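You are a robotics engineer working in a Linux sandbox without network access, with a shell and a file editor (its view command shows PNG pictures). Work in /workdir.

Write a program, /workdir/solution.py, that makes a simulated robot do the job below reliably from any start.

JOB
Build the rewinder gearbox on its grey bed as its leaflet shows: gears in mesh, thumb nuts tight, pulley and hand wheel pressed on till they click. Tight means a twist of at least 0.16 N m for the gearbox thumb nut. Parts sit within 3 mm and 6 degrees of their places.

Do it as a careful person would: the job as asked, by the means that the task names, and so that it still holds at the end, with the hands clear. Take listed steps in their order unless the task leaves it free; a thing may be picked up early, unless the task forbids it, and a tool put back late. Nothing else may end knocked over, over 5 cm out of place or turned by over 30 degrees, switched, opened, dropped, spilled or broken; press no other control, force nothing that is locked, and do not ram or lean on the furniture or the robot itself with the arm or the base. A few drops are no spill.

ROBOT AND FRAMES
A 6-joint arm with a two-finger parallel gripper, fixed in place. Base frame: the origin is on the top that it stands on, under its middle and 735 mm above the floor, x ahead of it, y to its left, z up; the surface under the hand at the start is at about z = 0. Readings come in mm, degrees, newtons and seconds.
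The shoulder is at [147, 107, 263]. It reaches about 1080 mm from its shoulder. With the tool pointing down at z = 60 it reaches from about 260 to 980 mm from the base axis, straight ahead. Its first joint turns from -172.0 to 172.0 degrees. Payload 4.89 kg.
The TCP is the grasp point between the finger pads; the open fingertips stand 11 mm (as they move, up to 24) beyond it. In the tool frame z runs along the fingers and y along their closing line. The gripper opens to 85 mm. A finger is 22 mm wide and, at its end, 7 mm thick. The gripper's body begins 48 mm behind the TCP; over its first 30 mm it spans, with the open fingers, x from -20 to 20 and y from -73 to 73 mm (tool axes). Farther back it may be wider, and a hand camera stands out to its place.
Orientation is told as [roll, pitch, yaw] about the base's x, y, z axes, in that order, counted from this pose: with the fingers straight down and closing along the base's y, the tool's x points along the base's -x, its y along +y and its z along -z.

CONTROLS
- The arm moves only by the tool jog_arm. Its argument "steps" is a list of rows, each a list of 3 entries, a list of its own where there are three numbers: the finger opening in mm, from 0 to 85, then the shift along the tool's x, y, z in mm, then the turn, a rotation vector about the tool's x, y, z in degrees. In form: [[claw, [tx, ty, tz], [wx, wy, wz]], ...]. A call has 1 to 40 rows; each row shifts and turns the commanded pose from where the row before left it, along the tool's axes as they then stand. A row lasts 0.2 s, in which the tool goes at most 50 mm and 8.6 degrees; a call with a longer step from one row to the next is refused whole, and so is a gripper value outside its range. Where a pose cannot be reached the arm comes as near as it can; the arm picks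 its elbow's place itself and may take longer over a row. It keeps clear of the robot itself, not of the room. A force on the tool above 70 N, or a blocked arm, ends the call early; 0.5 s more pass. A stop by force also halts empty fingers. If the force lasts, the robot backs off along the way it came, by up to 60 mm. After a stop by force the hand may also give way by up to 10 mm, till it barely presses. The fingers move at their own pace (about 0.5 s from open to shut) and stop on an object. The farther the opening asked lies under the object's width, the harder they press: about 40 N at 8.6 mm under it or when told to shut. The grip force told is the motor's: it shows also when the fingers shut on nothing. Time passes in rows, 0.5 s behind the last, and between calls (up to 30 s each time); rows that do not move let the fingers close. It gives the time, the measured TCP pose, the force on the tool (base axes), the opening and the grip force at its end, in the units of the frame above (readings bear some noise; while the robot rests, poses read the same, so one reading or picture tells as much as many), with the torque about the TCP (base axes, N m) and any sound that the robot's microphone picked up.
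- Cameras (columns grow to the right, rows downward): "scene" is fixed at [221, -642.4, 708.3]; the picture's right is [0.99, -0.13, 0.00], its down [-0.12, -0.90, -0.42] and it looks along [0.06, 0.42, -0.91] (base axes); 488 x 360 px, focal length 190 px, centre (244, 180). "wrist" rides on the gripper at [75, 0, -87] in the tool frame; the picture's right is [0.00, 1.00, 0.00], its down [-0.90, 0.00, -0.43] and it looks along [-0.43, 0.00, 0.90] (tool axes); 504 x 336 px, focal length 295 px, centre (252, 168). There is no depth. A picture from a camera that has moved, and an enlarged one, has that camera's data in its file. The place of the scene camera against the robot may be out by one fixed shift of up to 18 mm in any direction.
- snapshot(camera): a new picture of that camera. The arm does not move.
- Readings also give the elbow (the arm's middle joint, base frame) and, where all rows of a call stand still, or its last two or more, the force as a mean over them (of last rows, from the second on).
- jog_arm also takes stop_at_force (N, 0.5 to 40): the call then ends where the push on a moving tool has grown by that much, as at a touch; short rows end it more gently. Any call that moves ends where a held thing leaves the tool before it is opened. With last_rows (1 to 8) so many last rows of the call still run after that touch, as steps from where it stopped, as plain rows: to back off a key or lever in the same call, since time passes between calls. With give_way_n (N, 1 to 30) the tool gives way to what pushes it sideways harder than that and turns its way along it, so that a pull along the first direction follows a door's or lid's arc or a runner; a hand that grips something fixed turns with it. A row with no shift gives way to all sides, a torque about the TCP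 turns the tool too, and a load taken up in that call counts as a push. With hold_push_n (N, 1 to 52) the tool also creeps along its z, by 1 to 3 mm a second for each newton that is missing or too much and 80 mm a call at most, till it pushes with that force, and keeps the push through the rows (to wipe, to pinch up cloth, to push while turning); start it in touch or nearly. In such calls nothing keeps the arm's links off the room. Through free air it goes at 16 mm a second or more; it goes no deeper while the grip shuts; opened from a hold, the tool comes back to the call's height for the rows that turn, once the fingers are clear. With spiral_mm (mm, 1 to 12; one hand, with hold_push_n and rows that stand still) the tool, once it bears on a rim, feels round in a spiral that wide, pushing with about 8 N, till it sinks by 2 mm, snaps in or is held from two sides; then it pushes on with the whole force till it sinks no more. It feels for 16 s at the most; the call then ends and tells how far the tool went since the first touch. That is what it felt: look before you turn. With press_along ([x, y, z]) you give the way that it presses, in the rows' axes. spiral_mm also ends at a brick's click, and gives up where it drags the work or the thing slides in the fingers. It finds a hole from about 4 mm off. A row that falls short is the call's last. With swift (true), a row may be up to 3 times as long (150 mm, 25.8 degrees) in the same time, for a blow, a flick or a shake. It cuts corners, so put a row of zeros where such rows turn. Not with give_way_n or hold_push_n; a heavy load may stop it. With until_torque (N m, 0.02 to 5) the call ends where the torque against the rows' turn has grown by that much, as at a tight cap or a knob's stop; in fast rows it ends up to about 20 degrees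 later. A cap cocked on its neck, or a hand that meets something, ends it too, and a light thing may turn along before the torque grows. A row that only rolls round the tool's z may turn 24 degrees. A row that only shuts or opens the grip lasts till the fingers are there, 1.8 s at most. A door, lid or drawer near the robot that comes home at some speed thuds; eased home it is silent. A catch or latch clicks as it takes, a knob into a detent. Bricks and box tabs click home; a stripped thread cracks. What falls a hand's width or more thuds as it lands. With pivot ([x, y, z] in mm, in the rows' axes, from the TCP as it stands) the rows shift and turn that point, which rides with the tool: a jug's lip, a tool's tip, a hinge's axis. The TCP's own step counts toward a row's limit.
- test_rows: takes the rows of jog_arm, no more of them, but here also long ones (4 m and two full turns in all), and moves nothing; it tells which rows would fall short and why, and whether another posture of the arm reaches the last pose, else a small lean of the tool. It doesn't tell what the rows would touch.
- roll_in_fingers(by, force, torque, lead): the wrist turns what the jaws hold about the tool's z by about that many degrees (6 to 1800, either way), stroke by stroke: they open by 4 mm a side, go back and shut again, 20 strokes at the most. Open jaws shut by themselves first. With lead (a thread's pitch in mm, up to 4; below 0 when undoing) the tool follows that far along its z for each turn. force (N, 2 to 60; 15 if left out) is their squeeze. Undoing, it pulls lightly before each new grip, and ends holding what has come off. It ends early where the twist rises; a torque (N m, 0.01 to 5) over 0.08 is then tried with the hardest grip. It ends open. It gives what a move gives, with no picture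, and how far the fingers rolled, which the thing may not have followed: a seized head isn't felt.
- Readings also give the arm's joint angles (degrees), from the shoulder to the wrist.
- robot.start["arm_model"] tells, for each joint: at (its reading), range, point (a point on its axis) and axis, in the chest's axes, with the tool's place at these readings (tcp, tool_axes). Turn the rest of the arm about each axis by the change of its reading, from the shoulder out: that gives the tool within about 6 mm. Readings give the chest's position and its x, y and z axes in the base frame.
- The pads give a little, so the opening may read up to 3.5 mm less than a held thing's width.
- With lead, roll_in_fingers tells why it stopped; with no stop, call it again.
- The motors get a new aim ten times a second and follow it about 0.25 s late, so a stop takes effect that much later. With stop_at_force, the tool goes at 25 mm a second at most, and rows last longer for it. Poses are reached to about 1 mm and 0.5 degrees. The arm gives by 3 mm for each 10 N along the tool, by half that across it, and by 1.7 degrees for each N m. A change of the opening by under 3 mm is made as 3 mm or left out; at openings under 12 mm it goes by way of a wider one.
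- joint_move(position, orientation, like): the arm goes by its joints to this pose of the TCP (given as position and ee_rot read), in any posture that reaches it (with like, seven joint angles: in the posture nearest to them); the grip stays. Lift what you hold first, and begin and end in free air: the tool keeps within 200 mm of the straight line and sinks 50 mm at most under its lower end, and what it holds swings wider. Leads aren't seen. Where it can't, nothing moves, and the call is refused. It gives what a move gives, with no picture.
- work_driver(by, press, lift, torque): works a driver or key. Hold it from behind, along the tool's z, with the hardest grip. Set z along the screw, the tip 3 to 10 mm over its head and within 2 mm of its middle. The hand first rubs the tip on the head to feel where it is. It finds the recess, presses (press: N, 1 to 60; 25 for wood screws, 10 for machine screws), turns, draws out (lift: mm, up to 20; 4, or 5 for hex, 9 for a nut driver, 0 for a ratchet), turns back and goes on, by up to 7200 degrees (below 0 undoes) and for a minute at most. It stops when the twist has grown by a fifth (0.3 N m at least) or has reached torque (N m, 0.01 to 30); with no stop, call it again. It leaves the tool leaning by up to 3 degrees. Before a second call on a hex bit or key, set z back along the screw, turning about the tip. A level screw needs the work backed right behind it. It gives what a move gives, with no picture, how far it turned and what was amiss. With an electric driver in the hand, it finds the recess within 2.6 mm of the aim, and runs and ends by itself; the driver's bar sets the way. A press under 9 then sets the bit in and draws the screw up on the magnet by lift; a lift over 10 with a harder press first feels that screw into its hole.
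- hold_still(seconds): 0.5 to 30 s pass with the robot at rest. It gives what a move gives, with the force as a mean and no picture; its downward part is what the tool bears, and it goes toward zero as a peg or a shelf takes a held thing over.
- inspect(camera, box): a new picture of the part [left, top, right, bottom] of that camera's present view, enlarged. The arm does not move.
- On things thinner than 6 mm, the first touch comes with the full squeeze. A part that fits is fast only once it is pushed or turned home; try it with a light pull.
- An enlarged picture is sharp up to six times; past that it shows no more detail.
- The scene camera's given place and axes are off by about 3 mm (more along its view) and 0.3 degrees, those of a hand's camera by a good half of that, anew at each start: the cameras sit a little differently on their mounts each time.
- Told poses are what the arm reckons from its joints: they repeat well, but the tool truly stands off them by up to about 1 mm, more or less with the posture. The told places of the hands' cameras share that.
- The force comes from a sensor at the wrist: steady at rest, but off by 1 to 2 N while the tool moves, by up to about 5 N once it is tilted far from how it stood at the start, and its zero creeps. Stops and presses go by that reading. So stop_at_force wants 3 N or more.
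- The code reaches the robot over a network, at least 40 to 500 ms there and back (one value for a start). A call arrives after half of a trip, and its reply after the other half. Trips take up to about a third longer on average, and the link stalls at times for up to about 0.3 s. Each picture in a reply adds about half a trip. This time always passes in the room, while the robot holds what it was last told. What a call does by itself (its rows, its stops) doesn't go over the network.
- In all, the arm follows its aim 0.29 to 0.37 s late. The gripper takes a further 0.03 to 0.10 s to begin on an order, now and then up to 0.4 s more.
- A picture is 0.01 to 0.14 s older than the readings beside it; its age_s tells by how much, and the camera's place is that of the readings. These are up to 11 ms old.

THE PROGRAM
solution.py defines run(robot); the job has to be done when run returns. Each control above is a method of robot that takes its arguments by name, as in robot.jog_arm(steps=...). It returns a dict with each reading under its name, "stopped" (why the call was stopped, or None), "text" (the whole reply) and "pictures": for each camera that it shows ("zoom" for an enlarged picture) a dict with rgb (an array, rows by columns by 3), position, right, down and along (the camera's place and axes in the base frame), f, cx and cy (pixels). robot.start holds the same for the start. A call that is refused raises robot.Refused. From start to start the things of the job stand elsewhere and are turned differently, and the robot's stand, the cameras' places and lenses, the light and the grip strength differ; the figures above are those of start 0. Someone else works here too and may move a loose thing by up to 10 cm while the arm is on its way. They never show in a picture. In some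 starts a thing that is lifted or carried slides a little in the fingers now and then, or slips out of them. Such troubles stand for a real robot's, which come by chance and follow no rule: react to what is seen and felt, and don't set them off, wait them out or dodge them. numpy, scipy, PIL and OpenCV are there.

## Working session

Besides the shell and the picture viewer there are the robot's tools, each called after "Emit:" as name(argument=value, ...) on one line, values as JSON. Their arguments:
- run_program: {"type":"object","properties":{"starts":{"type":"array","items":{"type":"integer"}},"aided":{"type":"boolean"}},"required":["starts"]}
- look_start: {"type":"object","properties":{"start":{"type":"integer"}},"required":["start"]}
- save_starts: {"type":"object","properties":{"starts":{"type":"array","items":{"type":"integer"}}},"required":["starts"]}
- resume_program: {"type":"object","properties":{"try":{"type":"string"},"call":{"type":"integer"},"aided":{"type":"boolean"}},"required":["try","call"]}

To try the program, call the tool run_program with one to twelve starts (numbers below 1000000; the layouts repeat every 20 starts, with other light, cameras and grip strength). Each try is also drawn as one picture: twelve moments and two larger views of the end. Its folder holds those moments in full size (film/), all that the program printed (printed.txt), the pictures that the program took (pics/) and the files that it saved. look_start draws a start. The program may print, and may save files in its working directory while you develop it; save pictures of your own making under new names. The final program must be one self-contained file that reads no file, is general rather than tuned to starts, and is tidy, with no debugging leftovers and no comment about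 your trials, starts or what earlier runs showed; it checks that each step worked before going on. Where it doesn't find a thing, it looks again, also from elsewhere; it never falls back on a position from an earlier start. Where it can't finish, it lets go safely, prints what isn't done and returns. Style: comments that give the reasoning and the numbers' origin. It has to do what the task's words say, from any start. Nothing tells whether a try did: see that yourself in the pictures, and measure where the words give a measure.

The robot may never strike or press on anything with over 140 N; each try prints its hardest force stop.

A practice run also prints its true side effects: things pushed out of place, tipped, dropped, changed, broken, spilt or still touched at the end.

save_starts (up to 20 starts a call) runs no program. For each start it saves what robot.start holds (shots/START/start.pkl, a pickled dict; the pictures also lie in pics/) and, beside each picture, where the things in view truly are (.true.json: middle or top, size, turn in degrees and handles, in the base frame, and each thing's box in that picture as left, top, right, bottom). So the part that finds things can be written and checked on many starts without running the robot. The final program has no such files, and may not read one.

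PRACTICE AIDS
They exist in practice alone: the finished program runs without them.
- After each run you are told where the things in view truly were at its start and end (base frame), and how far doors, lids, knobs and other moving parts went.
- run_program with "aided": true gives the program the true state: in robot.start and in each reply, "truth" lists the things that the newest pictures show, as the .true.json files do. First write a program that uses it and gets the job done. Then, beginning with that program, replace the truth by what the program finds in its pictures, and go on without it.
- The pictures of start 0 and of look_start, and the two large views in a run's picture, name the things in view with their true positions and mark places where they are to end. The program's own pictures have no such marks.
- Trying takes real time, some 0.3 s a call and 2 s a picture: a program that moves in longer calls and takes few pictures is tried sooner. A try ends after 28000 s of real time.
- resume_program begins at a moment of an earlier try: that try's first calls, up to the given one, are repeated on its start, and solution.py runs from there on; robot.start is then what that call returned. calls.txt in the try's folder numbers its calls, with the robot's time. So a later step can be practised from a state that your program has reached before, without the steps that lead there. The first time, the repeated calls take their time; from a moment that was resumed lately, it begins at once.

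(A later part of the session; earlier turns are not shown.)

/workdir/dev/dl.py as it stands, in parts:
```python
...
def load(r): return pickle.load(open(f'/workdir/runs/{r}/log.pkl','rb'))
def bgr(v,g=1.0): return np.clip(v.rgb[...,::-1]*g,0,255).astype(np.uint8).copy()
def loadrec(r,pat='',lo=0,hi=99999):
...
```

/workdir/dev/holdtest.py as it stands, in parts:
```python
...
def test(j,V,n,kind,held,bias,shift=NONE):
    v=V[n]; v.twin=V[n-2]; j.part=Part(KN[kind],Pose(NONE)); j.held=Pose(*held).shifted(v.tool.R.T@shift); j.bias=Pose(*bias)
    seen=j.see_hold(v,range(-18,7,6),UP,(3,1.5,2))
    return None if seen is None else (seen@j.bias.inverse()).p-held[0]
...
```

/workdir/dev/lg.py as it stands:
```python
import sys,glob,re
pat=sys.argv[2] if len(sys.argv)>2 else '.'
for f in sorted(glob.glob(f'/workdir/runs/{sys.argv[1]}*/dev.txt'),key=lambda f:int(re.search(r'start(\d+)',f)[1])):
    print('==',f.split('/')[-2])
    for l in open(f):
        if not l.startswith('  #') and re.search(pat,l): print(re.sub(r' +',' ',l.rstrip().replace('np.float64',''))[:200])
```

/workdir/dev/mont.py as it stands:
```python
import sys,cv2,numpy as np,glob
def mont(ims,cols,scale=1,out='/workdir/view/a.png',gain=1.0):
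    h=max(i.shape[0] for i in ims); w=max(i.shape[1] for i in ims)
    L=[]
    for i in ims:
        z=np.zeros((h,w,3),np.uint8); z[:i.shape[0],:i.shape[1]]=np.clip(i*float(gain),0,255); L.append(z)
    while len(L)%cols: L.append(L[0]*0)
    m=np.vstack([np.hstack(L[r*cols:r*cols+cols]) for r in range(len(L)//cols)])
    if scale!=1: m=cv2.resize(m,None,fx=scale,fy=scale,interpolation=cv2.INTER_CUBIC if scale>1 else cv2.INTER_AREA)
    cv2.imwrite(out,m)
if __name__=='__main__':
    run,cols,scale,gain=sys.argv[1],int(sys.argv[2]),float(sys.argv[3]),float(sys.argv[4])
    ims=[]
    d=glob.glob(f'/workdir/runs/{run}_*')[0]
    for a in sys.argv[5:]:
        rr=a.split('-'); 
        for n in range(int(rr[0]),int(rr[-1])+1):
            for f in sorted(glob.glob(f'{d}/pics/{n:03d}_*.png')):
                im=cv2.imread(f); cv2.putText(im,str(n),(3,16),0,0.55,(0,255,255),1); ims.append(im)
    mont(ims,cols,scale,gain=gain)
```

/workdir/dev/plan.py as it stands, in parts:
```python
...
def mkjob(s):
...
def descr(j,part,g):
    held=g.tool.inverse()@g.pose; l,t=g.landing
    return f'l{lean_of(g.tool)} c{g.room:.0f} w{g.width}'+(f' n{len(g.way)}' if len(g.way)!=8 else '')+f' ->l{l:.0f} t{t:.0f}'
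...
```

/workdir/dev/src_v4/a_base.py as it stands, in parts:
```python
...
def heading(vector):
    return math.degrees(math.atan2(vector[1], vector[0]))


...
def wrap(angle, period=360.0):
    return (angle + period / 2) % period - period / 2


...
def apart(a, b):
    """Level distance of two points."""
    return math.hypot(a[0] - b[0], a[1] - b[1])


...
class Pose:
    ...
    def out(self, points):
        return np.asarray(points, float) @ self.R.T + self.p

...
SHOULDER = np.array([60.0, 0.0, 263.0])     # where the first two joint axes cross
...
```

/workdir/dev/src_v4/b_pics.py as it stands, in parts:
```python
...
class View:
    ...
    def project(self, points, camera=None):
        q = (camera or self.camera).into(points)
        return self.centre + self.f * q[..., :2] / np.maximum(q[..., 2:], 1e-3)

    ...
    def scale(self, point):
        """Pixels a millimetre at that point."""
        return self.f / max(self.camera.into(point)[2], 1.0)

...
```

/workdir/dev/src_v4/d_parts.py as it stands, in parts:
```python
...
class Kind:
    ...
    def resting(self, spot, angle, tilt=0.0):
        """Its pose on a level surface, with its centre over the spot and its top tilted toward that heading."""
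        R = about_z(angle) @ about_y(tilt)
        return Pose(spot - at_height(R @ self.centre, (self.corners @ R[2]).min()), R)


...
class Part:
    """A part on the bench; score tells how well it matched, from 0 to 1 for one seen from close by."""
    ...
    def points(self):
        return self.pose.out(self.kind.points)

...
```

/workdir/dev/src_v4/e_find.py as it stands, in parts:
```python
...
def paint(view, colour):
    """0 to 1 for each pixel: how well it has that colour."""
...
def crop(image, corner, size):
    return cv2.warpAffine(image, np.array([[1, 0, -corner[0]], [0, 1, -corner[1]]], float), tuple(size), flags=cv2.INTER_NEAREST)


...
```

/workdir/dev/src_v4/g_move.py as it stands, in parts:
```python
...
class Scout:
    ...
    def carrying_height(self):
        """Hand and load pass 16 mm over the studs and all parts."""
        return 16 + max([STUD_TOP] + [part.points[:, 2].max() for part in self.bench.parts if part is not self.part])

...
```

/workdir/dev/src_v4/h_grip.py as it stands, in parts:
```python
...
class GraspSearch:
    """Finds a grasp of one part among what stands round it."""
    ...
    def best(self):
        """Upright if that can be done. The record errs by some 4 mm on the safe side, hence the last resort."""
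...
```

```bash
cd /workdir && cat dev/plan.py dev/pm.py dev/dl.py dev/rec.py
```

```text
import sys,time; sys.path.insert(0,'/workdir/dev')
from dl import *
def log(*a): pass
def mkjob(s):
    d=surv(s); bed=Pose(at_height(d['bed'].p,0),d['bed'].R); V=[v for v in d['views'] if v.tag=='survey']
    if s==19: bed=bed@Pose([36,0,0])
    j=Job.__new__(Job); j.eye=d['eye']; j.bench=Bench(bed); j.part=None; j.misses=[]
    class A: claw=85.; aim=pose=V[-1].tool
    j.arm=A(); j.can_stand=lambda p: True
    j.bench.add_leaflet(find_leaflet([j.hide_known(v) for v in V],bed)[1])
    j.take_stock(V,lambda p: apart(p, SHOULDER) < 1060 and (np.abs(bed.into(p)[:2]) < [620, 440]).all(),None); j.bench.map_clutter(V)
    return j
def lean_of(t): return round(math.degrees(math.atan2(t.R[2,0],-t.R[2,2])))
def descr(j,part,g):
    held=g.tool.inverse()@g.pose; l,t=g.landing
    return f'l{lean_of(g.tool)} c{g.room:.0f} w{g.width}'+(f' n{len(g.way)}' if len(g.way)!=8 else '')+f' ->l{l:.0f} t{t:.0f}'
if __name__=='__main__':
  for s in map(int,sys.argv[1:]):
    j=mkjob(s); B=j.bench; out=f'{s}: n={len(B.parts)}'; t0=time.time()
    for st in STEPS:
        c=j.candidates(st.kind)
        if not c: out+=f' NONE {st.kind.name}'; continue
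        part=c[0]
        try:
            g=GraspSearch(B,part,j.carrying_height(),j.can_stand).best()
            if not g.final or g.room<2 or len(g.way)!=8: out+=f' | {st.kind.name[:7]} r{apart(g.tool.p,SHOULDER):.0f} '+descr(j,part,g)
        except NoWay: out+=f' | FAIL {st.kind.name} {B.bed.into(part.pose.p)[:2].round()} r{apart(part.pose.p,SHOULDER):.0f}'
        part.fitted=True; part.pose=B.bed@Pose([st.u,0,st.seat])
    print(out,f't{time.time()-t0:.0f}',flush=True)
import sys; sys.path.insert(0,'/workdir/dev')
from dl import *
import re
pat=sys.argv[2]; cols=int(sys.argv[3]); sc=float(sys.argv[4]); lo,hi=(map(int,sys.argv[5].split('-')) if len(sys.argv)>5 else (0,99999))
d=loadrec(sys.argv[1],pat,lo,hi); ims=[]
for v in d['views']:
    if re.search(pat,v.tag) and lo<=v.n<=hi:
        im=bgr(v,1.25); cv2.putText(im,f'{v.n} {v.tag}',(3,22),0,0.4/sc if sc<0.8 else 0.5,(0,255,255),2 if sc<0.6 else 1); ims.append(im)
print(len(ims)); mont(ims[:60],cols,sc)
import glob,pickle,sys,numpy as np,cv2
from mont import mont
np.set_printoptions(precision=2,suppress=True,linewidth=170)
src=''.join(open(f).read() for f in sorted(glob.glob('/workdir/src/[a-y]_*.py')))
exec(compile(src,'src','exec'),globals())
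class FEye(Eye):
    def __init__(s): s.mount=MOUNT; s.lens=dict(f=294.8,cx=252.,cy=168.); s.wood=None
def mkview(eye,l):
    p=l['pic']; R=Rotation.from_matrix(np.stack([p['right'],p['down'],p['along']],1)).as_matrix()@MOUNT.R.T
    return View(eye,p,Pose(l['pos'],R),l['gap'])
def load(r): return pickle.load(open(f'/workdir/runs/{r}/log.pkl','rb'))
def bgr(v,g=1.0): return np.clip(v.rgb[...,::-1]*g,0,255).astype(np.uint8).copy()
def loadrec(r,pat='',lo=0,hi=99999):
    import re
    d=pickle.load(open(glob.glob(f'/workdir/runs/{r}')[0]+'/log.pkl','rb'))
    eye=FEye()
    if 'mount' in d: eye.mount=Pose(*d['mount'])
    eye.wood=d.get('wood'); d['eye']=eye
    if 'bed' in d: d['bed']=Pose(*d['bed'])
    vs=[]
    for l in d['pics']:
        if l['cam']=='scene' or not re.search(pat,l['tag']) or not lo<=l['n']<=hi: continue
        l['pic']['rgb']=cv2.imdecode(l['pic']['rgb'],1); v=mkview(eye,l); v.tag=l['tag']; v.n=l['n']; v.truth=l['truth']; vs.append(v)
    eye.lens={k:d['pics'][0]['pic'][k] for k in ('f','cx','cy')}
    d['views']=vs
    return d
def draw(im,v,outline,pose,col=(0,255,255)):
    _,px,_=outline.edges(pose,v)
    for x,y in px:
        if 0<=x<504 and 0<=y<336: im[int(y),int(x)]=col
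    return im
def surv(s): return loadrec(f'01[23]_start{s}')
def alltruth(d):
    T=[]
    for tr in [d['truth0']]+[l['truth'] for l in d['pics']]:
        for t in tr or []:
            if not any(k['name']==t['name'] and apart(k['centre'],t['centre'])<4 for k in T): T.append(t)
    return T
JOB=('gear','shaft','pillar','cover','nut','pulley','hand wheel')
def isjob(t): return any(k in t['name'] for k in JOB) and 'leaflet' not in t['name']

NAMES = {'steel shaft': SHAFT, 'short gear spacer': SPACERS[0], 'medium gear spacer': SPACERS[1], 'long gear spacer': SPACERS[2], 'extra long gear spacer': SPACERS[3],
         'purple gear wheel': PURPLE, 'green gear wheel': GREEN, 'yellow gear wheel': YELLOW, 'orange gear wheel': ORANGE, 'cover pillar': PILLAR, 'gearbox cover': COVER,
         'gearbox thumb nut': NUT, 'belt pulley': PULLEY, 'hand wheel': HAND_WHEEL,'shaft rack':RACK}
import json
def fulltruth(s,d):
    T=alltruth(d)
    for f in glob.glob(f'/workdir/shots/{s}/**/*.true.json',recursive=True):
        j=json.load(open(f)); j=j if isinstance(j,list) else j.get('things',j)
        for t in j:
            if not any(k['name']==t['name'] and apart(k['centre'],t['centre'])<4 for k in T): T.append(t)
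    return T
# ---- dev recorder
import pickle, sys, time, traceback
np.set_printoptions(precision=2, suppress=True, linewidth=170)
LOGF = open('dev.txt', 'w')
def log(*a):
    print(*a, file=LOGF, flush=True)
class Rec:
    def __init__(s, robot):
        s.r = robot; s.start = robot.start; s.Refused = robot.Refused; s.n = 0; s.last = robot.start; s.pics = []; s.tag = ''; s.truth = {}; s.notes = []
        s.seen = [robot.start.get('truth')]
        if 'wrist' not in (s.start.get('pictures') or {}): s.start = dict(s.start, pictures=robot.snapshot(camera='wrist')['pictures'])
    def __getattr__(s, name):
        f = getattr(s.r, name)
        def call(**k):
            r = f(**k); s.n += 1
            if 'position' in r:
                s.last = r
                o = {a: b for a, b in k.items() if a != 'steps'}
                log(f"  #{s.n} {name} {len(k.get('steps', []))}r {o or ''} t={r['clock']:.0f} p={r['position']} rot={r['ee_rot']} F={r['contact_force']} T={r['wrist_torque']} gap={r['finger_gap']}/{r['finger_force']} J={[round(a) for a in r['joint angles']]}", (r['stopped'] or '')[:90],
                    *[f'{a}={r[a]}' for a in r if a not in ('stopped', 'text', 'clock', 'position', 'ee_rot', 'contact_force', 'wrist_torque', 'finger_gap', 'finger_force', 'joint angles', 'elbow', 'chest position', 'chest axes', 'pictures', 'truth', "joints allow a turn about the tool's z of")])
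            for cam, p in (r.get('pictures') or {}).items():
                q = dict(p); q['rgb'] = cv2.imencode('.png', np.asarray(p['rgb'], np.uint8))[1]
                s.pics.append(dict(n=s.n, tag=s.tag, pic=q, pos=s.last['position'], gap=s.last['finger_gap'], truth=r.get('truth'), cam=cam))
                if r.get('truth'): s.seen.append(r['truth'])
                log(f'  #{s.n} {name} {s.tag}')
            return r
        return call
    def note(s, *a): s.notes.append((s.n, *[(k.p, k.R) if isinstance(k, Pose) else k for k in a]))
    def save(s, **extra):
        pickle.dump(dict(pics=s.pics, notes=s.notes, truth0=s.start.get('truth'), **extra), open('log.pkl', 'wb'))
NAMES = {'steel shaft': SHAFT, 'short gear spacer': SPACERS[0], 'medium gear spacer': SPACERS[1], 'long gear spacer': SPACERS[2], 'extra long gear spacer': SPACERS[3],
         'purple gear wheel': PURPLE, 'green gear wheel': GREEN, 'yellow gear wheel': YELLOW, 'orange gear wheel': ORANGE, 'cover pillar': PILLAR, 'gearbox cover': COVER,
         'gearbox thumb nut': NUT, 'belt pulley': PULLEY, 'hand wheel': HAND_WHEEL}
def truth_of(job, kind, pose):
    bed = job.bench.bed
    if pose is None:
        return sorted({(tuple(t['centre']), t['tilt']) for T in job.robot.seen[-4:] for t in T or [] if NAMES.get(t['name']) is kind})
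    return [((bed.R.T @ (t['centre'] - pose.p)).round().tolist(), t['tilt']) for t in job.robot.seen[-1] or [] if NAMES.get(t['name']) is kind and apart(t['centre'], pose.p) < 15]
def truth_near(job, kind, place):
    return sorted({(tuple(t['centre']), t['tilt']) for T in job.robot.seen[-3:] for t in T or [] if NAMES.get(t['name']) is kind and apart(t['centre'], place) < 60})
```

```bash
cd /workdir && python dev/lg.py 031_start14 'DROPS|SLIP|AFTER|STUDY|MISSING|NOWAY|TROUBLE|NO GRIP|LAND|Error|Unfinished|PICK thumb|STRANGE|^BED' | cut -c1-200 | head -16; echo -----;  python dev/lg.py 031_start2 'DROPS|SLIP|AFTER|STUDY|MISSING|NOWAY|TROUBLE|NO GRIP|LAND|Error|Unfinished|PICK|STRANGE|^BED' | cut -c1-170 | head -40; echo ----; python dev/lg.py 031_start6 'DROPS|SLIP|AFTER|STUDY|MISSING|NOWAY|TROUBLE|NO GRIP|LAND|Error|Unfinished|STRANGE|^BED' | cut -c1-170 | head -14
```

```text
== 031_start14
DROPS {14: 8, 15: 5, 16: 25, 17: 5, 18: 16}
BED [ 629.16 -268.42 1.2 ] -44.98406228273339 [('pulle', (0.85)), ('cover', (0.81)), ('green', (0.79)), ('hand ', (0.78)), ('yello', (0.77)), ('long ', (0.76)), ('short', (0.75)), ('pilla', (0.75)), (
 LAND purple gear slant -22 lean -22 tilt 0.0
MISSING
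 LAND orange gear slant 38 lean 38 tilt 0.0
 LAND pillar slant -12 lean -12 tilt 0.0
SLIP cover [ 717.6 -491.4 133.7]
 AFTER [((714.0, -492.0, 4.0), 0)] [('cover', array([ 714., -491., 5.]), 0, (0.81))]
 STUDY cover 3 [(0.83)] [ 712.94 -491.14 5.2 ] free 0.84 [ 713.6 -491.33 5.07] 1 [((714.0, -492.0, 4.0), 0)]
PICK thumb nut [ 529.26 -611.88 9.31] tilt 0 lean 0 yaw -62 n 8 room 30.0 w 25
SLIP thumb nut [ 529.1 -611.2 134.8]
 AFTER [((559.0, -316.0, 7.0), 0), ((564.0, -598.0, 7.0), 180)] [('thumb nut', array([ 559., -316., 9.]), 0, (0.79)), ('thumb nut', array([ 564., -598., 9.]), 0, (0.78))]
 STUDY thumb nut 3 [(0.82), (0.47), (0.45)] [ 558.56 -316.52 9.31] free 0.75 [ 558.58 -316.08 8.68] 4 [((559.0, -316.0, 7.0), 0)]
PICK thumb nut [ 558.56 -315.85 9.31] tilt 0 lean 0 yaw 7 n 8 room 14.3 w 25
 STUDY thumb nut 3 [(0.58), (0.44), (0.81)] [ 564.46 -597.8 7.08] free 0.84 [ 564.64 -598.27 6.59] 176 [((564.0, -598.0, 7.0), 180)]
-----
== 031_start2
DROPS {0: 11, 2: 17}
BED [ 522.65 -374.25 0.59] -45.081658363603076 [('pulle', (0.84)), ('hand ', (0.82)), ('cover', (0.8)), ('orang', (0.77)), ('purpl', (0.76)), ('green', (0.75)), ('yello',
PICK shaft [ 404.91 -173.83 40.59] tilt 0 lean 0 yaw -47 n 8 room 18.2 w 8
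SLIP shaft [ 452.4 -271.2 182.2]
 AFTER [((323.0, -113.0, 40.0), 0), ((350.0, -134.0, 40.0), 0), ((378.0, -154.0, 40.0), 0), ((508.0, -220.0, 4.0), 90)] [('shaft', array([ 509., -219., 5.]), 90, (0.79)),
 STUDY shaft 3 [(0.04), (0.72)] [ 508.46 -218.84 4.59] free 0.77 [ 507.7 -218.72 4.48] 89 [((508.0, -220.0, 4.0), 90)]
PICK shaft [ 509.13 -218.84 4.59] tilt 90 lean 0 yaw -37 n 8 room 13.9 w 8
 LAND shaft slant -90 lean 0 tilt 90
PICK shaft [ 377.83 -153.27 40.59] tilt 0 lean 0 yaw -47 n 8 room 18.2 w 8
PICK shaft [ 350.75 -132.71 40.59] tilt 0 lean 0 yaw -47 n 8 room 18.2 w 8
PICK shaft [ 323.68 -112.14 40.59] tilt 0 lean 0 yaw -47 n 8 room 30.0 w 8
SLIP shaft [ 535.5 -386.8 182.6]
 AFTER [((424.0, -21.0, 4.0), 90), ((485.0, -336.0, 42.0), 0), ((510.0, -362.0, 42.0), 0), ((668.0, -332.0, 4.0), 90)] [('shaft', array([ 670., -332., 5.]), 90, (0.9)), (
 STUDY shaft 3 [(0.0), (0.82)] [ 668.03 -329.58 4.59] free 0.88 [ 667.83 -329.56 5.19] 92 [((668.0, -332.0, 4.0), 90)]
PICK shaft [ 670.03 -331.58 4.59] tilt 90 lean 0 yaw 26 n 8 room 1.3 w 72.0
NO GRIP
MISSING
 STUDY shaft 3 [(0.0), (0.81)] [ 668.59 -329.84 4.59] free 0.86 [ 668.7 -330.58 5.17] 90 [((668.0, -332.0, 4.0), 90)]
PICK shaft [ 667.92 -329.18 4.59] tilt 90 lean 0 yaw 30 n 8 room 3.9 w 72.0
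NO GRIP
MISSING
PICK shaft [ 404.91 -173.83 40.59] tilt 0 lean 0 yaw -47 n 8 room 18.2 w 8
MISSING
 STUDY shaft 3 [(0.05), (0.65)] [423.15 -19.99 4.59] free 0.71 [423.17 -19.69 4.47] 93 [((424.0, -21.0, 4.0), 90)]
PICK shaft [425.15 -19.99 4.59] tilt 90 lean 0 yaw -94 n 8 room 23.7 w 8
 LAND shaft slant -90 lean 0 tilt 90
PICK shaft [ 377.31 -152.55 40.59] tilt 0 lean 0 yaw -46 n 8 room 18.2 w 8
MISSING
 STUDY shaft 3 [(0.05), (0.66)] [421.92 -18.96 4.59] free 0.71 [422.2 -18.96 4.59] 93 [((423.0, -20.0, 4.0), 90)]
PICK shaft [423.92 -18.96 4.59] tilt 90 lean 0 yaw -94 n 8 room 25.5 w 8
NO GRIP
MISSING
PICK shaft [ 349.87 -132.41 40.59] tilt 0 lean 0 yaw -46 n 8 room 18.2 w 8
MISSING
 STUDY shaft 3 [(0.06), (0.6)] [351.99 -8.28 4.59] free 0.65 [352.27 -7.58 4.02] 93 [((353.0, -11.0, 4.0), 90)]
PICK shaft [353.33 -10.95 4.59] tilt 90 lean 0 yaw 85 n 8 room 12.2 w 8
 LAND shaft slant 90 lean 0 tilt 90
PICK shaft [ 323.08 -112.88 40.59] tilt 0 lean 0 yaw -47 n 8 room 18.2 w 8
MISSING
----
== 031_start6
DROPS {4: 29, 5: 21, 6: 13, 7: 16}
BED [ 664.51 -233.04 -0.09] -44.98374046532044 [('hand ', (0.82)), ('orang', (0.79)), ('pulle', (0.78)), ('green', (0.77)), ('purpl', (0.77)), ('cover', (0.76)), ('mediu'
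SLIP short spacer [ 627. -194.3 140.4]
 AFTER [((628.0, -193.0, 78.0), 40)] [('medium spacer', array([548., -36., 9.]), 0, (0.85)), ('long spacer', array([ 339., -182., 14.]), 0, (0.65)), ('extra long spacer',
 raise Unfinished(f"no {kind.name} could be found and picked up")
<run_path>.Unfinished: no short spacer could be found and picked up
```

```bash
cd /workdir && python dev/pm.py 031_start10 'cover study' 3 0.8 | head -2; python - <<'E'
import cv2
im=cv2.imread('/workdir/view/a.png'); print(im.shape); cv2.imwrite('/workdir/view/a.png',im[:270])
E
```

```text
48
(4301, 1210, 3)
```

View /workdir/view/a.png

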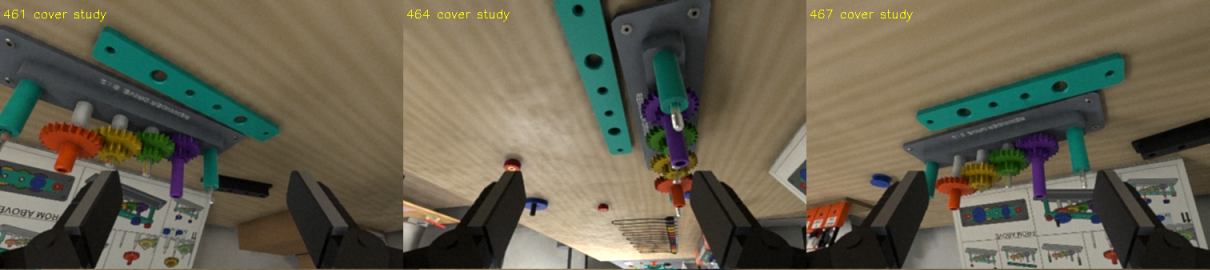

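```bash
cd /workdir && cat > dev/fallen.py <<'E'
import sys,time; sys.path.insert(0,'/workdir/dev')
from plan import *
kind=eval(sys.argv[1]); tilt=float(sys.argv[2]); N=int(sys.argv[3])
for s in map(int,sys.argv[4:]):
    j=mkjob(s); B=j.bench; rng=np.random.default_rng(s); out=[]
    while len(out)<N:
        p=B.bed.out([rng.uniform(-350,350),rng.uniform(-250,150),0]); part=Part(kind,kind.resting(p,rng.uniform(0,360),tilt),0.8)
        if cdist(part.points[:,:2],B.points()[:,:2]).min()<3 or apart(p,SHOULDER)>950: continue
        B.parts.append(part); t0=time.time()
        try: g=GraspSearch(B,part,j.carrying_height(),j.can_stand).best(); d=descr(j,part,g)+(' F' if g.final else '')
        except NoWay: d='FAIL'
        B.parts.remove(part)
        out.append(d); print(s,f'r{apart(p,SHOULDER):.0f} ang{wrap(heading(part.pose.R[:,2])-heading(p-SHOULDER),180):.0f} free{cdist(part.points[:,:2],B.points()[:,:2]).min():.0f}',d,f't{time.time()-t0:.0f}',flush=True)
E
python dev/fallen.py SHAFT 90 10 2 19; python dev/lg.py 031_start2 'LAND|gap=|NO GRIP' | grep -B8 -m3 'NO GRIP' | cut -c1-150 | sed -n '4,9p;24,30p'
```

```text
2 r311 ang-63 free7 l4 c19 w8 ->l4 t90 t8
2 r407 ang-12 free14 l0 c12 w8 ->l0 t90 t6
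2 r499 ang13 free13 l0 c12 w8 ->l-0 t90 t7
2 r741 ang-86 free57 l66 c7 w8 ->l-24 t0 F t8
2 r418 ang86 free7 l0 c10 w8 ->l0 t90 t9
2 r574 ang69 free9 l0 c10 w8 ->l-0 t90 t9
2 r356 ang-33 free75 l66 c7 w8 ->l-24 t0 F t7
2 r778 ang-63 free6 l0 c9 w8 ->l0 t90 t9
2 r379 ang-80 free27 l66 c7 w8 ->l-24 t0 F t9
2 r366 ang14 free47 l0 c26 w8 ->l-0 t90 t8
19 r231 ang59 free3 l30 c20 w72.0 ->l30 t90 t13
19 r742 ang-81 free45 l0 c23 w8 ->l0 t90 t9
19 r879 ang-45 free41 l0 c24 w8 ->l-0 t90 t8
19 r623 ang-33 free7 l66 c7 w8 ->l-24 t0 F t10
19 r705 ang-10 free19 l-7 c8 w8 ->l-7 t90 t8
19 r352 ang-62 free32 l9 c4 w8 ->l9 t90 t10
19 r739 ang-27 free24 l0 c16 w8 ->l0 t90 t9
19 r849 ang46 free10 l0 c30 w8 ->l0 t90 t8
19 r556 ang60 free47 l0 c19 w8 ->l-0 t90 t9
19 r765 ang52 free13 l0 c11 w8 ->l0 t90 t8
NO GRIP
 LAND shaft slant -90 lean 0 tilt 90
NO GRIP
```

```bash
cd /workdir && f=runs/031_start2/dev.txt; p() { sed 's/np.float64//g; s/jog_arm//; s/ T=\[[^]]*\]//; s/ J=\[[^]]*\]//; s/  */ /g' | cut -c1-190; }; grep -n 'NO GRIP\|LAND' $f | head; n=$(grep -n 'LAND' $f | head -1 | cut -d: -f1); sed -n "$((n-5)),$((n+6))p" $f | p; echo ...; n=$(grep -n 'NO GRIP' $f | head -1 | cut -d: -f1); sed -n "$((n-5)),$((n))p" $f | p; echo ...; n=$(grep -n 'NO GRIP' $f | sed -n 3p | cut -d: -f1); sed -n "$((n-6)),$((n))p" $f | p
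```

```text
103:  LAND shaft slant -90 lean 0 tilt 90
229:NO GRIP
256:NO GRIP
299:  LAND shaft slant -90 lean 0 tilt 90
343:NO GRIP
388:  LAND shaft slant 90 lean 0 tilt 90
459:NO GRIP
503:  LAND shaft slant -90 lean 0 tilt 90
585:NO GRIP
614:  LAND shaft slant 81 lean -9 tilt 90
 #123 2r t=172 p=[527.8, -233.7, 130.7] rot=[0.0, 0.2, -37.2] F=[-0.4, -0.2, -0.2] gap=19.9/0.0 
 #124 9r {'stop_at_force': 5} t=178 p=[528.3, -233.3, 24.2] rot=[0.0, 0.2, -36.6] F=[0.0, -0.2, 0.6] gap=19.9/0.1 stopped in row 9: the force on the tool changed by as much as was asked; the
 #125 2r t=179 p=[528.2, -233.2, 24.2] rot=[0.0, 0.2, -36.6] F=[-0.2, -0.1, 0.4] gap=19.9/0.0 
 #126 2r t=181 p=[528.2, -233.3, 24.4] rot=[0.0, 0.2, -36.6] F=[-0.1, 0.1, 0.0] gap=7.6/50.3 mean force=[-0.17, -0.07, 0.3]
 #127 8r t=183 p=[527.8, -233.0, 131.6] rot=[0.0, 0.2, -36.6] F=[-0.2, 0.5, -1.2] gap=7.6/49.7 
 LAND shaft slant -90 lean 0 tilt 90
 #130 24r t=189 p=[425.3, 3.7, 48.4] rot=[0.0, 0.1, 86.6] F=[0.2, -0.1, 0.4] gap=7.6/50.3 
 #131 2r {'stop_at_force': 5} t=191 p=[425.5, 3.6, 24.3] rot=[0.0, 0.1, 86.6] F=[0.1, -0.3, 1.3] gap=7.6/49.8 stopped in row 2: the force on the tool changed by as much as was asked; the com
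 #132 2r t=193 p=[425.4, 3.6, 24.2] rot=[0.0, 0.1, 86.6] F=[-0.1, -0.4, 0.5] gap=20.4/0.0 mean force=[-0.1, -0.33, 0.59]
 #133 4r t=194 p=[425.3, 3.7, 130.3] rot=[0.0, 0.1, 86.6] F=[0.0, -0.7, 0.1] gap=20.4/0.0 
 #134 2r t=196 p=[425.3, 3.7, 130.2] rot=[0.0, 0.1, 86.6] F=[0.0, -0.7, 0.0] gap=85.1/0.0 mean force=[-0.04, -0.72, -0.07]
 #136 21r t=201 p=[360.2, 0.1, 309.6] rot=[0.0, 22.0, 0.0] F=[0.1, 0.0, -0.5] gap=85.1/0.1 mean force=[-0.41, 0.28, -0.34]
...
 #246 13r t=372 p=[661.3, -333.4, 122.5] rot=[0.1, 0.0, 25.8] F=[-0.1, -0.3, 0.3] gap=85.1/0.0 mean force=[-0.21, -0.36, -0.07]
 #247 2r t=373 p=[661.3, -333.4, 122.5] rot=[0.1, 0.0, 25.8] F=[-0.2, -0.5, 0.0] gap=85.1/0.2 
 #248 9r {'stop_at_force': 5} t=378 p=[660.7, -333.8, 27.4] rot=[0.2, 0.0, 25.8] F=[-0.1, 0.0, 0.1] gap=85.1/0.0 stopped in row 7: the force on the tool changed by as much as was asked; the 
 #249 2r t=379 p=[660.6, -333.7, 31.7] rot=[0.1, 0.0, 25.8] F=[-0.7, 0.0, -0.6] gap=85.1/0.1 
 #250 7r t=382 p=[660.5, -333.2, 122.6] rot=[0.1, 0.0, 25.8] F=[-0.2, -0.2, 0.3] gap=85.1/0.1 
NO GRIP
...
 #373 2r t=623 p=[419.2, -52.5, 131.0] rot=[0.2, 0.2, -94.1] F=[0.3, 0.8, -0.4] gap=19.9/0.1 
 #374 9r {'stop_at_force': 5} t=628 p=[420.0, -52.6, 24.0] rot=[-0.2, 0.0, -94.1] F=[0.4, 0.3, 1.1] gap=19.9/0.1 stopped in row 9: the force on the tool changed by as much as was asked; the 
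 #375 2r t=630 p=[420.0, -52.6, 24.0] rot=[-0.2, -0.1, -94.1] F=[0.4, 0.0, 0.5] gap=19.9/0.0 
 #376 2r t=631 p=[420.0, -52.6, 24.0] rot=[-0.2, -0.1, -94.1] F=[0.4, 0.0, 0.4] gap=0.0/38.5 mean force=[0.46, 0.0, 0.38]
 #377 2r t=632 p=[420.0, -52.6, 24.0] rot=[-0.2, 0.0, -94.1] F=[0.3, -0.7, 0.2] gap=19.9/0.0 mean force=[0.27, -0.55, 0.53]
 #378 8r t=635 p=[419.3, -52.5, 132.1] rot=[-0.2, -0.1, -94.1] F=[-0.4, 0.2, -0.2] gap=19.9/0.0 
NO GRIP
```

```bash
cd /workdir && f=runs/031_start3/dev.txt; p() { sed 's/np.float64//g; s/jog_arm//; s/ T=\[[^]]*\]//; s/ J=\[[^]]*\]//; s/  */ /g' | cut -c1-170; }; grep -E 'SLIP|STUDY|PICK shaft|LAND|NO GRIP|PUT shaft|MISSING|^  hold|^  foot' $f | p | head -40
```

```text
PICK shaft [ 460.67 -177.86 39.12] tilt 0 lean 0 yaw -43 n 8 room 16.2 w 8
PUT shaft -54.0 10.0 -45 slant 0
 hold [ 0.21 -0.01 0.13] 0.2 bias [-0.26 -0.34 0.57]
 foot [ 0.04 -0.1 -0.48] F [0. 0. 0.6]
PICK shaft [ 445.16 -147.61 39.12] tilt 0 lean 0 yaw -43 n 8 room 16.2 w 8
PUT shaft -18.0 10.0 -45 slant 0
SLIP shaft [ 500. -204.6 182. ]
PICK shaft [ 429.64 -117.35 39.12] tilt 0 lean 0 yaw -33 n 8 room 13.6 w 8
PUT shaft -18.0 10.0 -45 slant 0
 hold [-0.13 -0.02 -0.11] -0.2 bias [ 0.12 -0.16 0.01]
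 foot [0.44 0.22 0.24] F [-0.21 -0.78 1.2 ]
PICK shaft [414.13 -87.1 39.12] tilt 0 lean 0 yaw -33 n 8 room 30.0 w 8
PUT shaft 18.0 10.0 -45 slant 0
 hold [ 0.37 -0.05 -0.7 ] -0.1 bias [-0.29 -0.47 -0.04]
 foot [-0.42 -0.22 0.51] F [ 0.07 -0.35 1.5 ]
PICK shaft [ 460.67 -177.86 39.12] tilt 0 lean 0 yaw -43 n 8 room 16.2 w 8
MISSING
PICK shaft [ 446. -148.53 39.12] tilt 0 lean 0 yaw -41 n 8 room 16.2 w 8
PUT shaft 54.0 10.0 -45 slant 0
SLIP shaft [ 445.6 -146.7 182.7]
PICK shaft [ 429.75 -118.66 39.12] tilt 0 lean 0 yaw -41 n 8 room 16.2 w 8
MISSING
PICK shaft [412.73 -87.21 39.12] tilt 0 lean 0 yaw -32 n 8 room 13.6 w 8
MISSING
PICK shaft [ 460.3 -174.86 39.12] tilt 0 lean 0 yaw -42 n 8 room 16.2 w 8
MISSING
PICK shaft [ 445.74 -149.11 39.12] tilt 0 lean 0 yaw -42 n 8 room 16.2 w 8
PUT shaft 54.0 10.0 -45 slant 0
 hold [ 0.22 -0.01 -0.26] 0.0 bias [ 0.23 -0.16 0.37]
 foot [ 0.05 -0.07 -0.25] F [ 0.63 -0.64 0.9 ]
 hold [-0.01 0. 0.05] 0.4 bias [-0.23 0. 0.39]
 foot [ 0.42 -0.32 -0.61] F [-0. -0.14 0.7 ]
 hold [ 0.32 -0.01 -0.54] 0.0 bias [-0.14 0.88 -1.52]
 foot [ 0.16 -0.22 0.67] F [ 0.42 -0. 1.3 ]
 hold [-0.17 -0.02 0.33] 0.2 bias [-0.56 0.05 -0.72]
 foot [-0.12 -0.25 -0.63] F [ 0.28 -0.14 0.5 ]
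 hold [-0.2 0.04 0.51] 0.2 bias [-0.31 -0.21 -0.39]
 foot [-0.04 -0.3 -0.94] F [0.21 0.21 0.9 ]
 hold [0.2 0.01 0.21] 0.4 bias [-0.14 -0.25 -0.33]
 foot [ 0.45 -0.29 -0.37] F [0. 0.14 0.9 ]
```

```bash
cd /workdir && python - <<'E'
import sys; sys.path.insert(0,'dev')
from dl import *
d=load('031_start2'); last=None
for l in d['pics']:
    if 130<l['n']<720:
        T=sorted((tuple(t['centre'][:2]),t.get('yaw'),t['tilt']) for t in l['truth'] or [] if t['name']=='steel shaft' and t['tilt']>45 and t['centre'][0]<600)
        if T and T!=last: print(l['n'],l['tag'],T); last=T
E
f=runs/031_start2/dev.txt; p() { sed 's/np.float64//g; s/jog_arm//; s/ T=\[[^]]*\]//; s/ J=\[[^]]*\]//; s/  */ /g' | cut -c1-130; }; for k in 4 5; do n=$(grep -n 'NO GRIP' $f | sed -n ${k}p | cut -d: -f1); sed -n "$((n-5)),$((n-2))p" $f | p; echo; done; grep -n "PICK.*tilt 90" $f | cut -c1-100
```

```text
137 shaft look [((424.0, -21.0), 177.0, 90)]
338 shaft look [((423.0, -20.0), -3.0, 90)]
383 shaft look [((353.0, -11.0), 176.0, 90)]
437 shaft look [((425.0, -23.0), 177.0, 90)]
574 slip [((327.0, -11.0), -97.0, 90)]
700 shaft look [((427.0, -20.0), -33.0, 90)]
 #514 13r t=906 p=[662.4, -335.0, 123.1] rot=[0.2, 0.0, 29.9] F=[-0.3, -0.2, -0.2] gap=84.8/0.1 mean force=[-0.44, -0.41, -0.15]
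 #515 2r t=907 p=[662.2, -335.0, 121.8] rot=[0.2, 0.0, 29.9] F=[-0.1, -0.2, 0.4] gap=84.8/0.0 
 #516 9r {'stop_at_force': 5} t=912 p=[662.0, -334.8, 19.9] rot=[-0.2, 0.0, 29.9] F=[-0.3, -0.4, 0.4] gap=84.8/0.1 stopped in row 
 #517 2r t=914 p=[661.9, -334.9, 25.3] rot=[-0.2, 0.0, 29.8] F=[0.2, -0.4, -0.2] gap=84.8/0.1 

 #653 13r t=1143 p=[662.5, -334.7, 122.7] rot=[-0.2, 0.1, 29.8] F=[-0.3, -0.5, -0.5] gap=85.1/0.1 mean force=[-0.02, -0.67, -0.36]
 #654 2r t=1144 p=[662.5, -334.7, 122.7] rot=[-0.2, 0.1, 29.8] F=[-0.1, -0.4, -0.6] gap=85.1/0.1 
 #655 9r {'stop_at_force': 5} t=1149 p=[662.1, -334.3, 19.9] rot=[0.3, 0.0, 29.8] F=[0.2, -0.2, 0.0] gap=85.1/0.1 stopped in row 9
 #656 2r t=1150 p=[662.1, -333.9, 24.4] rot=[0.3, 0.0, 29.8] F=[0.8, -0.3, -0.4] gap=85.1/0.1 

94:PICK shaft [ 509.13 -218.84    4.59] tilt 90 lean 0 yaw -37 n 8 room 13.9 w 8
221:PICK shaft [ 670.03 -331.58    4.59] tilt 90 lean 0 yaw 26 n 8 room 1.3 w 72.0
248:PICK shaft [ 667.92 -329.18    4.59] tilt 90 lean 0 yaw 30 n 8 room 3.9 w 72.0
290:PICK shaft [425.15 -19.99   4.59] tilt 90 lean 0 yaw -94 n 8 room 23.7 w 8
333:PICK shaft [423.92 -18.96   4.59] tilt 90 lean 0 yaw -94 n 8 room 25.5 w 8
378:PICK shaft [353.33 -10.95   4.59] tilt 90 lean 0 yaw 85 n 8 room 12.2 w 8
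451:PICK shaft [ 670.46 -331.42    4.59] tilt 90 lean 0 yaw 30 n 8 room 4.3 w 72.0
494:PICK shaft [426.81 -21.64   4.59] tilt 90 lean 0 yaw -94 n 8 room 22.4 w 8
577:PICK shaft [ 668.05 -329.6     4.59] tilt 90 lean 0 yaw 30 n 8 room 3.8 w 72.0
605:PICK shaft [327.88  -0.46   4.59] tilt 90 lean -9 yaw 174 n 8 room 30.0 w 8
632:PICK shaft [426.97 -18.37   4.59] tilt 90 lean 0 yaw 57 n 8 room 30.0 w 8
755:PICK shaft [ 670.21 -331.23    4.59] tilt 90 lean 0 yaw 28 n 8 room 2.6 w 72.0
797:PICK shaft [426.08 -20.6    4.59] tilt 90 lean 0 yaw -94 n 8 room 23.1 w 8
874:PICK shaft [ 668.61 -330.19    4.59] tilt 90 lean 0 yaw 30 n 8 room 4.2 w 72.0
900:PICK shaft [424.57 -17.72   4.59] tilt 90 lean 0 yaw -94 n 8 room 24.4 w 8
1022:PICK shaft [ 670.35 -331.04    4.59] tilt 90 lean 0 yaw 29 n 8 room 2.8 w 72.0
```

```bash
cd /workdir && grep -n -m1 'SLIP' runs/031_start19/dev.txt; grep -A40 -m1 'SLIP' runs/031_start19/dev.txt | grep -E 'snapshot|inspect' | tr '\n' ' ' | cut -c1-400; python - <<'E'
import sys; sys.path.insert(0,'dev')
from dl import *
d=loadrec('031_start19','slip|check',0,200); V=d['views']; print([(v.n,v.tag) for v in V])
p=np.array([499,275,4.]); ims=[]
for v in V:
    x,y=v.project(p)
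    if 0<x<504 and 0<y<336:
        im=bgr(v,1.25); s=v.scale(p); r=int(80*s)
        c=crop(im,(int(x)-r,int(y)-r),(2*r,2*r)); m=crop((np.clip(paint(v,'steel'),0,1)*255).astype(np.uint8),(int(x)-r,int(y)-r),(2*r,2*r))
        ims.append(np.vstack([cv2.resize(c,(220,220)),cv2.cvtColor(cv2.resize(m,(220,220)),8)]))
cv2.imwrite('view/a.png',np.hstack(ims[:5]))
E
```

```text
163:SLIP shaft [528.8 207.4 181.5]
  #174 snapshot slip   #177 snapshot slip   #180 snapshot slip   #183 snapshot slip   #186 snapshot slip   #191 snapshot shaft look   #192 inspect shaft look   #194 inspect shaft look   #199 snapshot shaft look   #202 snapshot shaft look   #205 snapshot shaft look   #210 inspect shaft look   #212 inspect shaft look 
[(102, 'shaft check'), (127, 'shaft check'), (152, 'shaft check'), (174, 'slip'), (177, 'slip'), (180, 'slip'), (183, 'slip'), (186, 'slip')]
```

View /workdir/view/a.png

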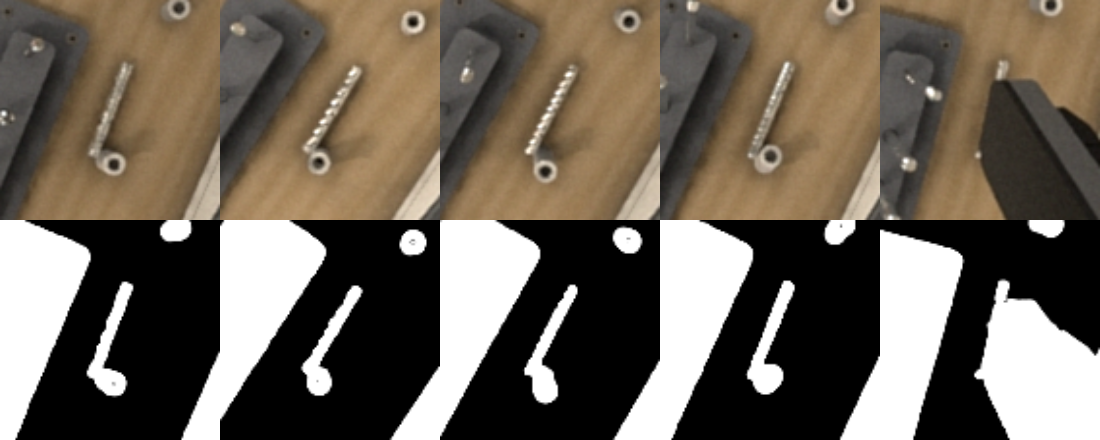

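```bash
cd /workdir
sed -i 's/^    j=Job.__new__(Job); j.eye/    j=Job.__new__(Job); j.fallen=set(); j.eye/' dev/plan.py; python dev/fallen.py NUT 180 12 14; python dev/fallen.py 'SPACERS[0]' 90 8 6;  cat src/b_pics.py | sed -n 1,154p
```

```text
14 r872 ang48 free50 l0 c30 w25 ->l0 t180 t9
14 r815 ang15 free9 l0 c11 w25 ->l-0 t180 t10
14 r599 ang-86 free53 l0 c25 w25 ->l0 t180 t9
14 r925 ang27 free9 l-12 c8 w25 ->l-12 t180 t8
14 r885 ang5 free36 l0 c18 w25 ->l0 t180 t9
14 r710 ang-78 free4 l4 c10 w25 ->l4 t180 t10
14 r852 ang54 free16 l0 c23 w25 ->l0 t180 t10
14 r929 ang20 free62 l-9 c25 w25 ->l-9 t180 t8
14 r842 ang-34 free7 l0 c10 w25 ->l0 t180 t9
14 r771 ang-20 free60 l0 c30 w25 ->l-0 t180 t9
14 r756 ang-72 free49 l0 c27 w25 ->l-0 t180 t9
14 r463 ang65 free15 l0 c10 w25 ->l0 t180 t9
6 r637 ang-16 free51 l-13 c30 w15 ->l53 t24 t7
6 r728 ang-82 free8 l12 c9 w15 ->l-46 t32 t8
6 r330 ang-15 free18 l59 c4 w15 ->l-3 t28 t7
6 r857 ang78 free40 l62 c10 w15 ->l-2 t26 t8
6 r339 ang29 free6 l4 c6 w15 ->l-46 t40 t7
6 r807 ang67 free40 l-14 c22 w15 ->l50 t26 t8
6 r851 ang19 free40 l-13 c25 w15 ->l53 t24 t8
6 r668 ang3 free49 l-13 c30 w15 ->l53 t24 t8


# ---------------------------------------------------------------- pictures

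# The hand camera as the robot's description gives it: right, down and along in the tool's axes.
MOUNT = Pose([75.0, 0.0, -87.0], np.array([[0.0, 1.0, 0.0], [-0.9027, 0.0, -0.4302], [-0.4302, 0.0, 0.9027]]).T)
MOUNT.R = Rotation.from_matrix(MOUNT.R).as_matrix()
WIDTH, HEIGHT = 504, 336


def tip_reach(gap):
    """How far the fingertips stand beyond the TCP. Each finger swings on a 57.5 mm link,
    which gives the described 11 mm when open and 24 mm when shut."""
    return math.sqrt(57.5 ** 2 - (gap / 2 - 5.7) ** 2) - 33.0


class View:
    """A picture of the hand camera and the pose of the tool that it was taken from."""

    def __init__(self, eye, picture, tool, gap):
        self.eye, self.tool, self.gap = eye, tool, gap
        self.f, self.centre = picture["f"], np.array([picture["cx"], picture["cy"]], float)
        self.rgb = np.asarray(picture["rgb"], np.float32) if "rgb" in picture else None
        self.slopes, self.paints, self.open = {}, {}, None
        self.twin = None        # the same framing over another background: then only edges in both count

    @property
    def camera(self):
        return self.tool @ self.eye.mount

    def project(self, points, camera=None):
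        q = (camera or self.camera).into(points)
        return self.centre + self.f * q[..., :2] / np.maximum(q[..., 2:], 1e-3)

    def rays(self, pixels):
        q = (np.asarray(pixels, float) - self.centre) / self.f
        return np.concatenate([q, np.ones_like(q[..., :1])], -1) @ self.camera.R.T

    def on_level(self, pixels, z):
        rays, origin = self.rays(pixels), self.camera.p
        return origin + rays * (z - origin[2]) / np.minimum(rays[..., 2:], -1e-3)

    def scale(self, point):
        """Pixels a millimetre at that point."""
        return self.f / max(self.camera.into(point)[2], 1.0)

    def behind_fingers(self, points):
        """Whether the line of sight to each point passes through a finger or its links."""
        origin, q = self.eye.mount.p, self.tool.into(points)
        tip, hidden = tip_reach(self.gap), np.zeros(q.shape[:-1], bool)
        for x in (19.0, 11.5, 8.0, 4.0, 0.0, -4.0, -8.0, -11.5):
            t = (x - origin[0]) / np.minimum(q[..., 0] - origin[0], -1e-3)
            y = np.abs(origin[1] + t * (q[..., 1] - origin[1])) - self.gap / 2
            back = tip - (origin[2] + t * (q[..., 2] - origin[2]))
            hidden |= (t < 1) & (back > (-1 if x < 12 else 36)) & (y > -0.6) & (y < 10 + 0.6 * back)
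        return hidden

    def shows(self, points, border=3):
        pixels = self.project(points)
        inside = (pixels > border).all(-1) & (pixels < [WIDTH - border, HEIGHT - border]).all(-1)
        return inside & ~self.behind_fingers(points)

    def slope(self, blur):
        """Structure tensor of the colour picture, in units of its own grain."""
        if blur not in self.slopes:
            smooth = cv2.GaussianBlur(self.rgb, (0, 0), blur)
            gx, gy = (cv2.Sobel(smooth, cv2.CV_32F, i, 1 - i) for i in (1, 0))
            tensor = np.dstack([(gx * gx).sum(2), (gx * gy).sum(2), (gy * gy).sum(2)])
            self.slopes[blur] = tensor / max(np.percentile(tensor[..., 0] + tensor[..., 2], 45), 1.0)
        return self.slopes[blur]

    def edge_strength(self, pixels, normals, blur):
        t = sample(self.slope(blur), pixels)
        nx, ny = normals[..., 0], normals[..., 1]
        strength = np.sqrt(np.maximum(t[..., 0] * nx * nx + 2 * t[..., 1] * nx * ny + t[..., 2] * ny * ny, 0))
        return strength if self.twin is None else np.minimum(strength, self.twin.edge_strength(pixels, normals, blur))


def sample(image, pixels):
    """Bilinear look-up on a 2-D array of pixel places; a pixel's middle is at +0.5."""
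    q = np.clip(pixels - 0.5, -9, 9999).astype(np.float32)
    return cv2.remap(image, q[..., 0], q[..., 1], cv2.INTER_LINEAR)


class Eye:
    """The hand camera, with its mount as calibrated at this start."""

    def __init__(self, arm):
        self.arm = arm
        self.mount = MOUNT
        self.lens = {key: arm.robot.start["pictures"]["wrist"][key] for key in ("f", "cx", "cy")}
        self.wood = None            # the bench's chroma, which takes out the camera's colour cast

    def blind(self, tool, gap=85.0):
        """The geometry of a picture from that pose, without taking it."""
        return View(self, self.lens, tool, gap)

    def view(self, picture):
        # The picture's axes are told more finely than ee_rot, so the tool's axes come from them.
        axes = np.stack([picture["right"], picture["down"], picture["along"]], 1)
        R = Rotation.from_matrix(axes).as_matrix() @ MOUNT.R.T
        return View(self, picture, Pose(self.arm.pose.p, R), self.arm.gap)

    def wide(self):
        return self.view(self.arm.robot.snapshot(camera="wrist")["pictures"]["wrist"])

    def close(self, points, margin):
        """An enlarged picture of these points, with a margin in mm; six times at the most."""
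        blind = self.blind(self.arm.pose)
        points = np.atleast_2d(points)
        pixels, pad = blind.project(points), margin * blind.scale(points.mean(0))
        low, high = pixels.min(0) - pad, pixels.max(0) + pad
        high_px = 2 * int(min(max((high[1] - low[1]) / 2, (high[0] - low[0]) / 3, 28), HEIGHT / 2))
        size = np.array([high_px * 3 // 2, high_px])
        corner = np.clip((low + high - size) / 2, 0, [WIDTH, HEIGHT] - size).astype(int)
        reply = self.arm.robot.inspect(camera="wrist", box=[int(k) for k in (*corner, *(corner + size))])
        return self.view(reply["pictures"]["zoom"])


def level_grid(frame, half_u, half_v, step):
    """Points of a level raster round a frame's origin; rows run along its y, columns along its x."""
    u, v = np.meshgrid(np.arange(-half_u, half_u + 1e-6, step), np.arange(-half_v, half_v + 1e-6, step))
    return frame.out(np.dstack([u, v, np.zeros_like(u)]))


def chroma(rgb):
    """Log red/green, log blue/green and log brightness; the first two hardly change with shade."""
    logs = np.log(rgb + 4.0)
    return np.stack([logs[..., 0] - logs[..., 1], logs[..., 2] - logs[..., 1], np.log(rgb.max(-1) + 4.0)], -1)


def wood_chroma(view):
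    """The commonest warm colour of a picture of the bench."""
    c = chroma(cv2.GaussianBlur(view.rgb, (0, 0), 1.5)).reshape(-1, 3)
    warm = c[(c[:, 0] - c[:, 1] > 0.25) & (c[:, 2] > math.log(45))]
    if len(warm) < 2000:
        return None
    middle = np.median(warm[:, :2], 0)
    for _ in range(5):
        near = warm[np.abs(warm[:, :2] - middle).max(1) < 0.08]
        middle = near[:, :2].mean(0) if len(near) else middle
    return middle


def against_wood(view, wood, blur=0.8):
    """Chroma and brightness of each pixel, counted from those of the bench."""
    c = chroma(cv2.GaussianBlur(view.rgb, (0, 0), blur))
    c[..., :2] -= wood
    bench = ((np.abs(c[..., :2]).max(2) < 0.08) & (c[..., 2] > np.percentile(c[..., 2], 75) - 0.7)).astype(np.float32)
    overall = np.median(c[..., 2][bench > 0]) if bench.sum() > 200 else np.median(c[..., 2])
    small = [cv2.resize(k, None, fx=0.125, fy=0.125, interpolation=cv2.INTER_AREA) for k in (bench * c[..., 2], bench)]
    total, weight = (cv2.GaussianBlur(k, (0, 0), 4) for k in small)
    c[..., 2] -= cv2.resize((total + 0.01 * overall) / (weight + 0.01), (WIDTH, HEIGHT))
    return c
```

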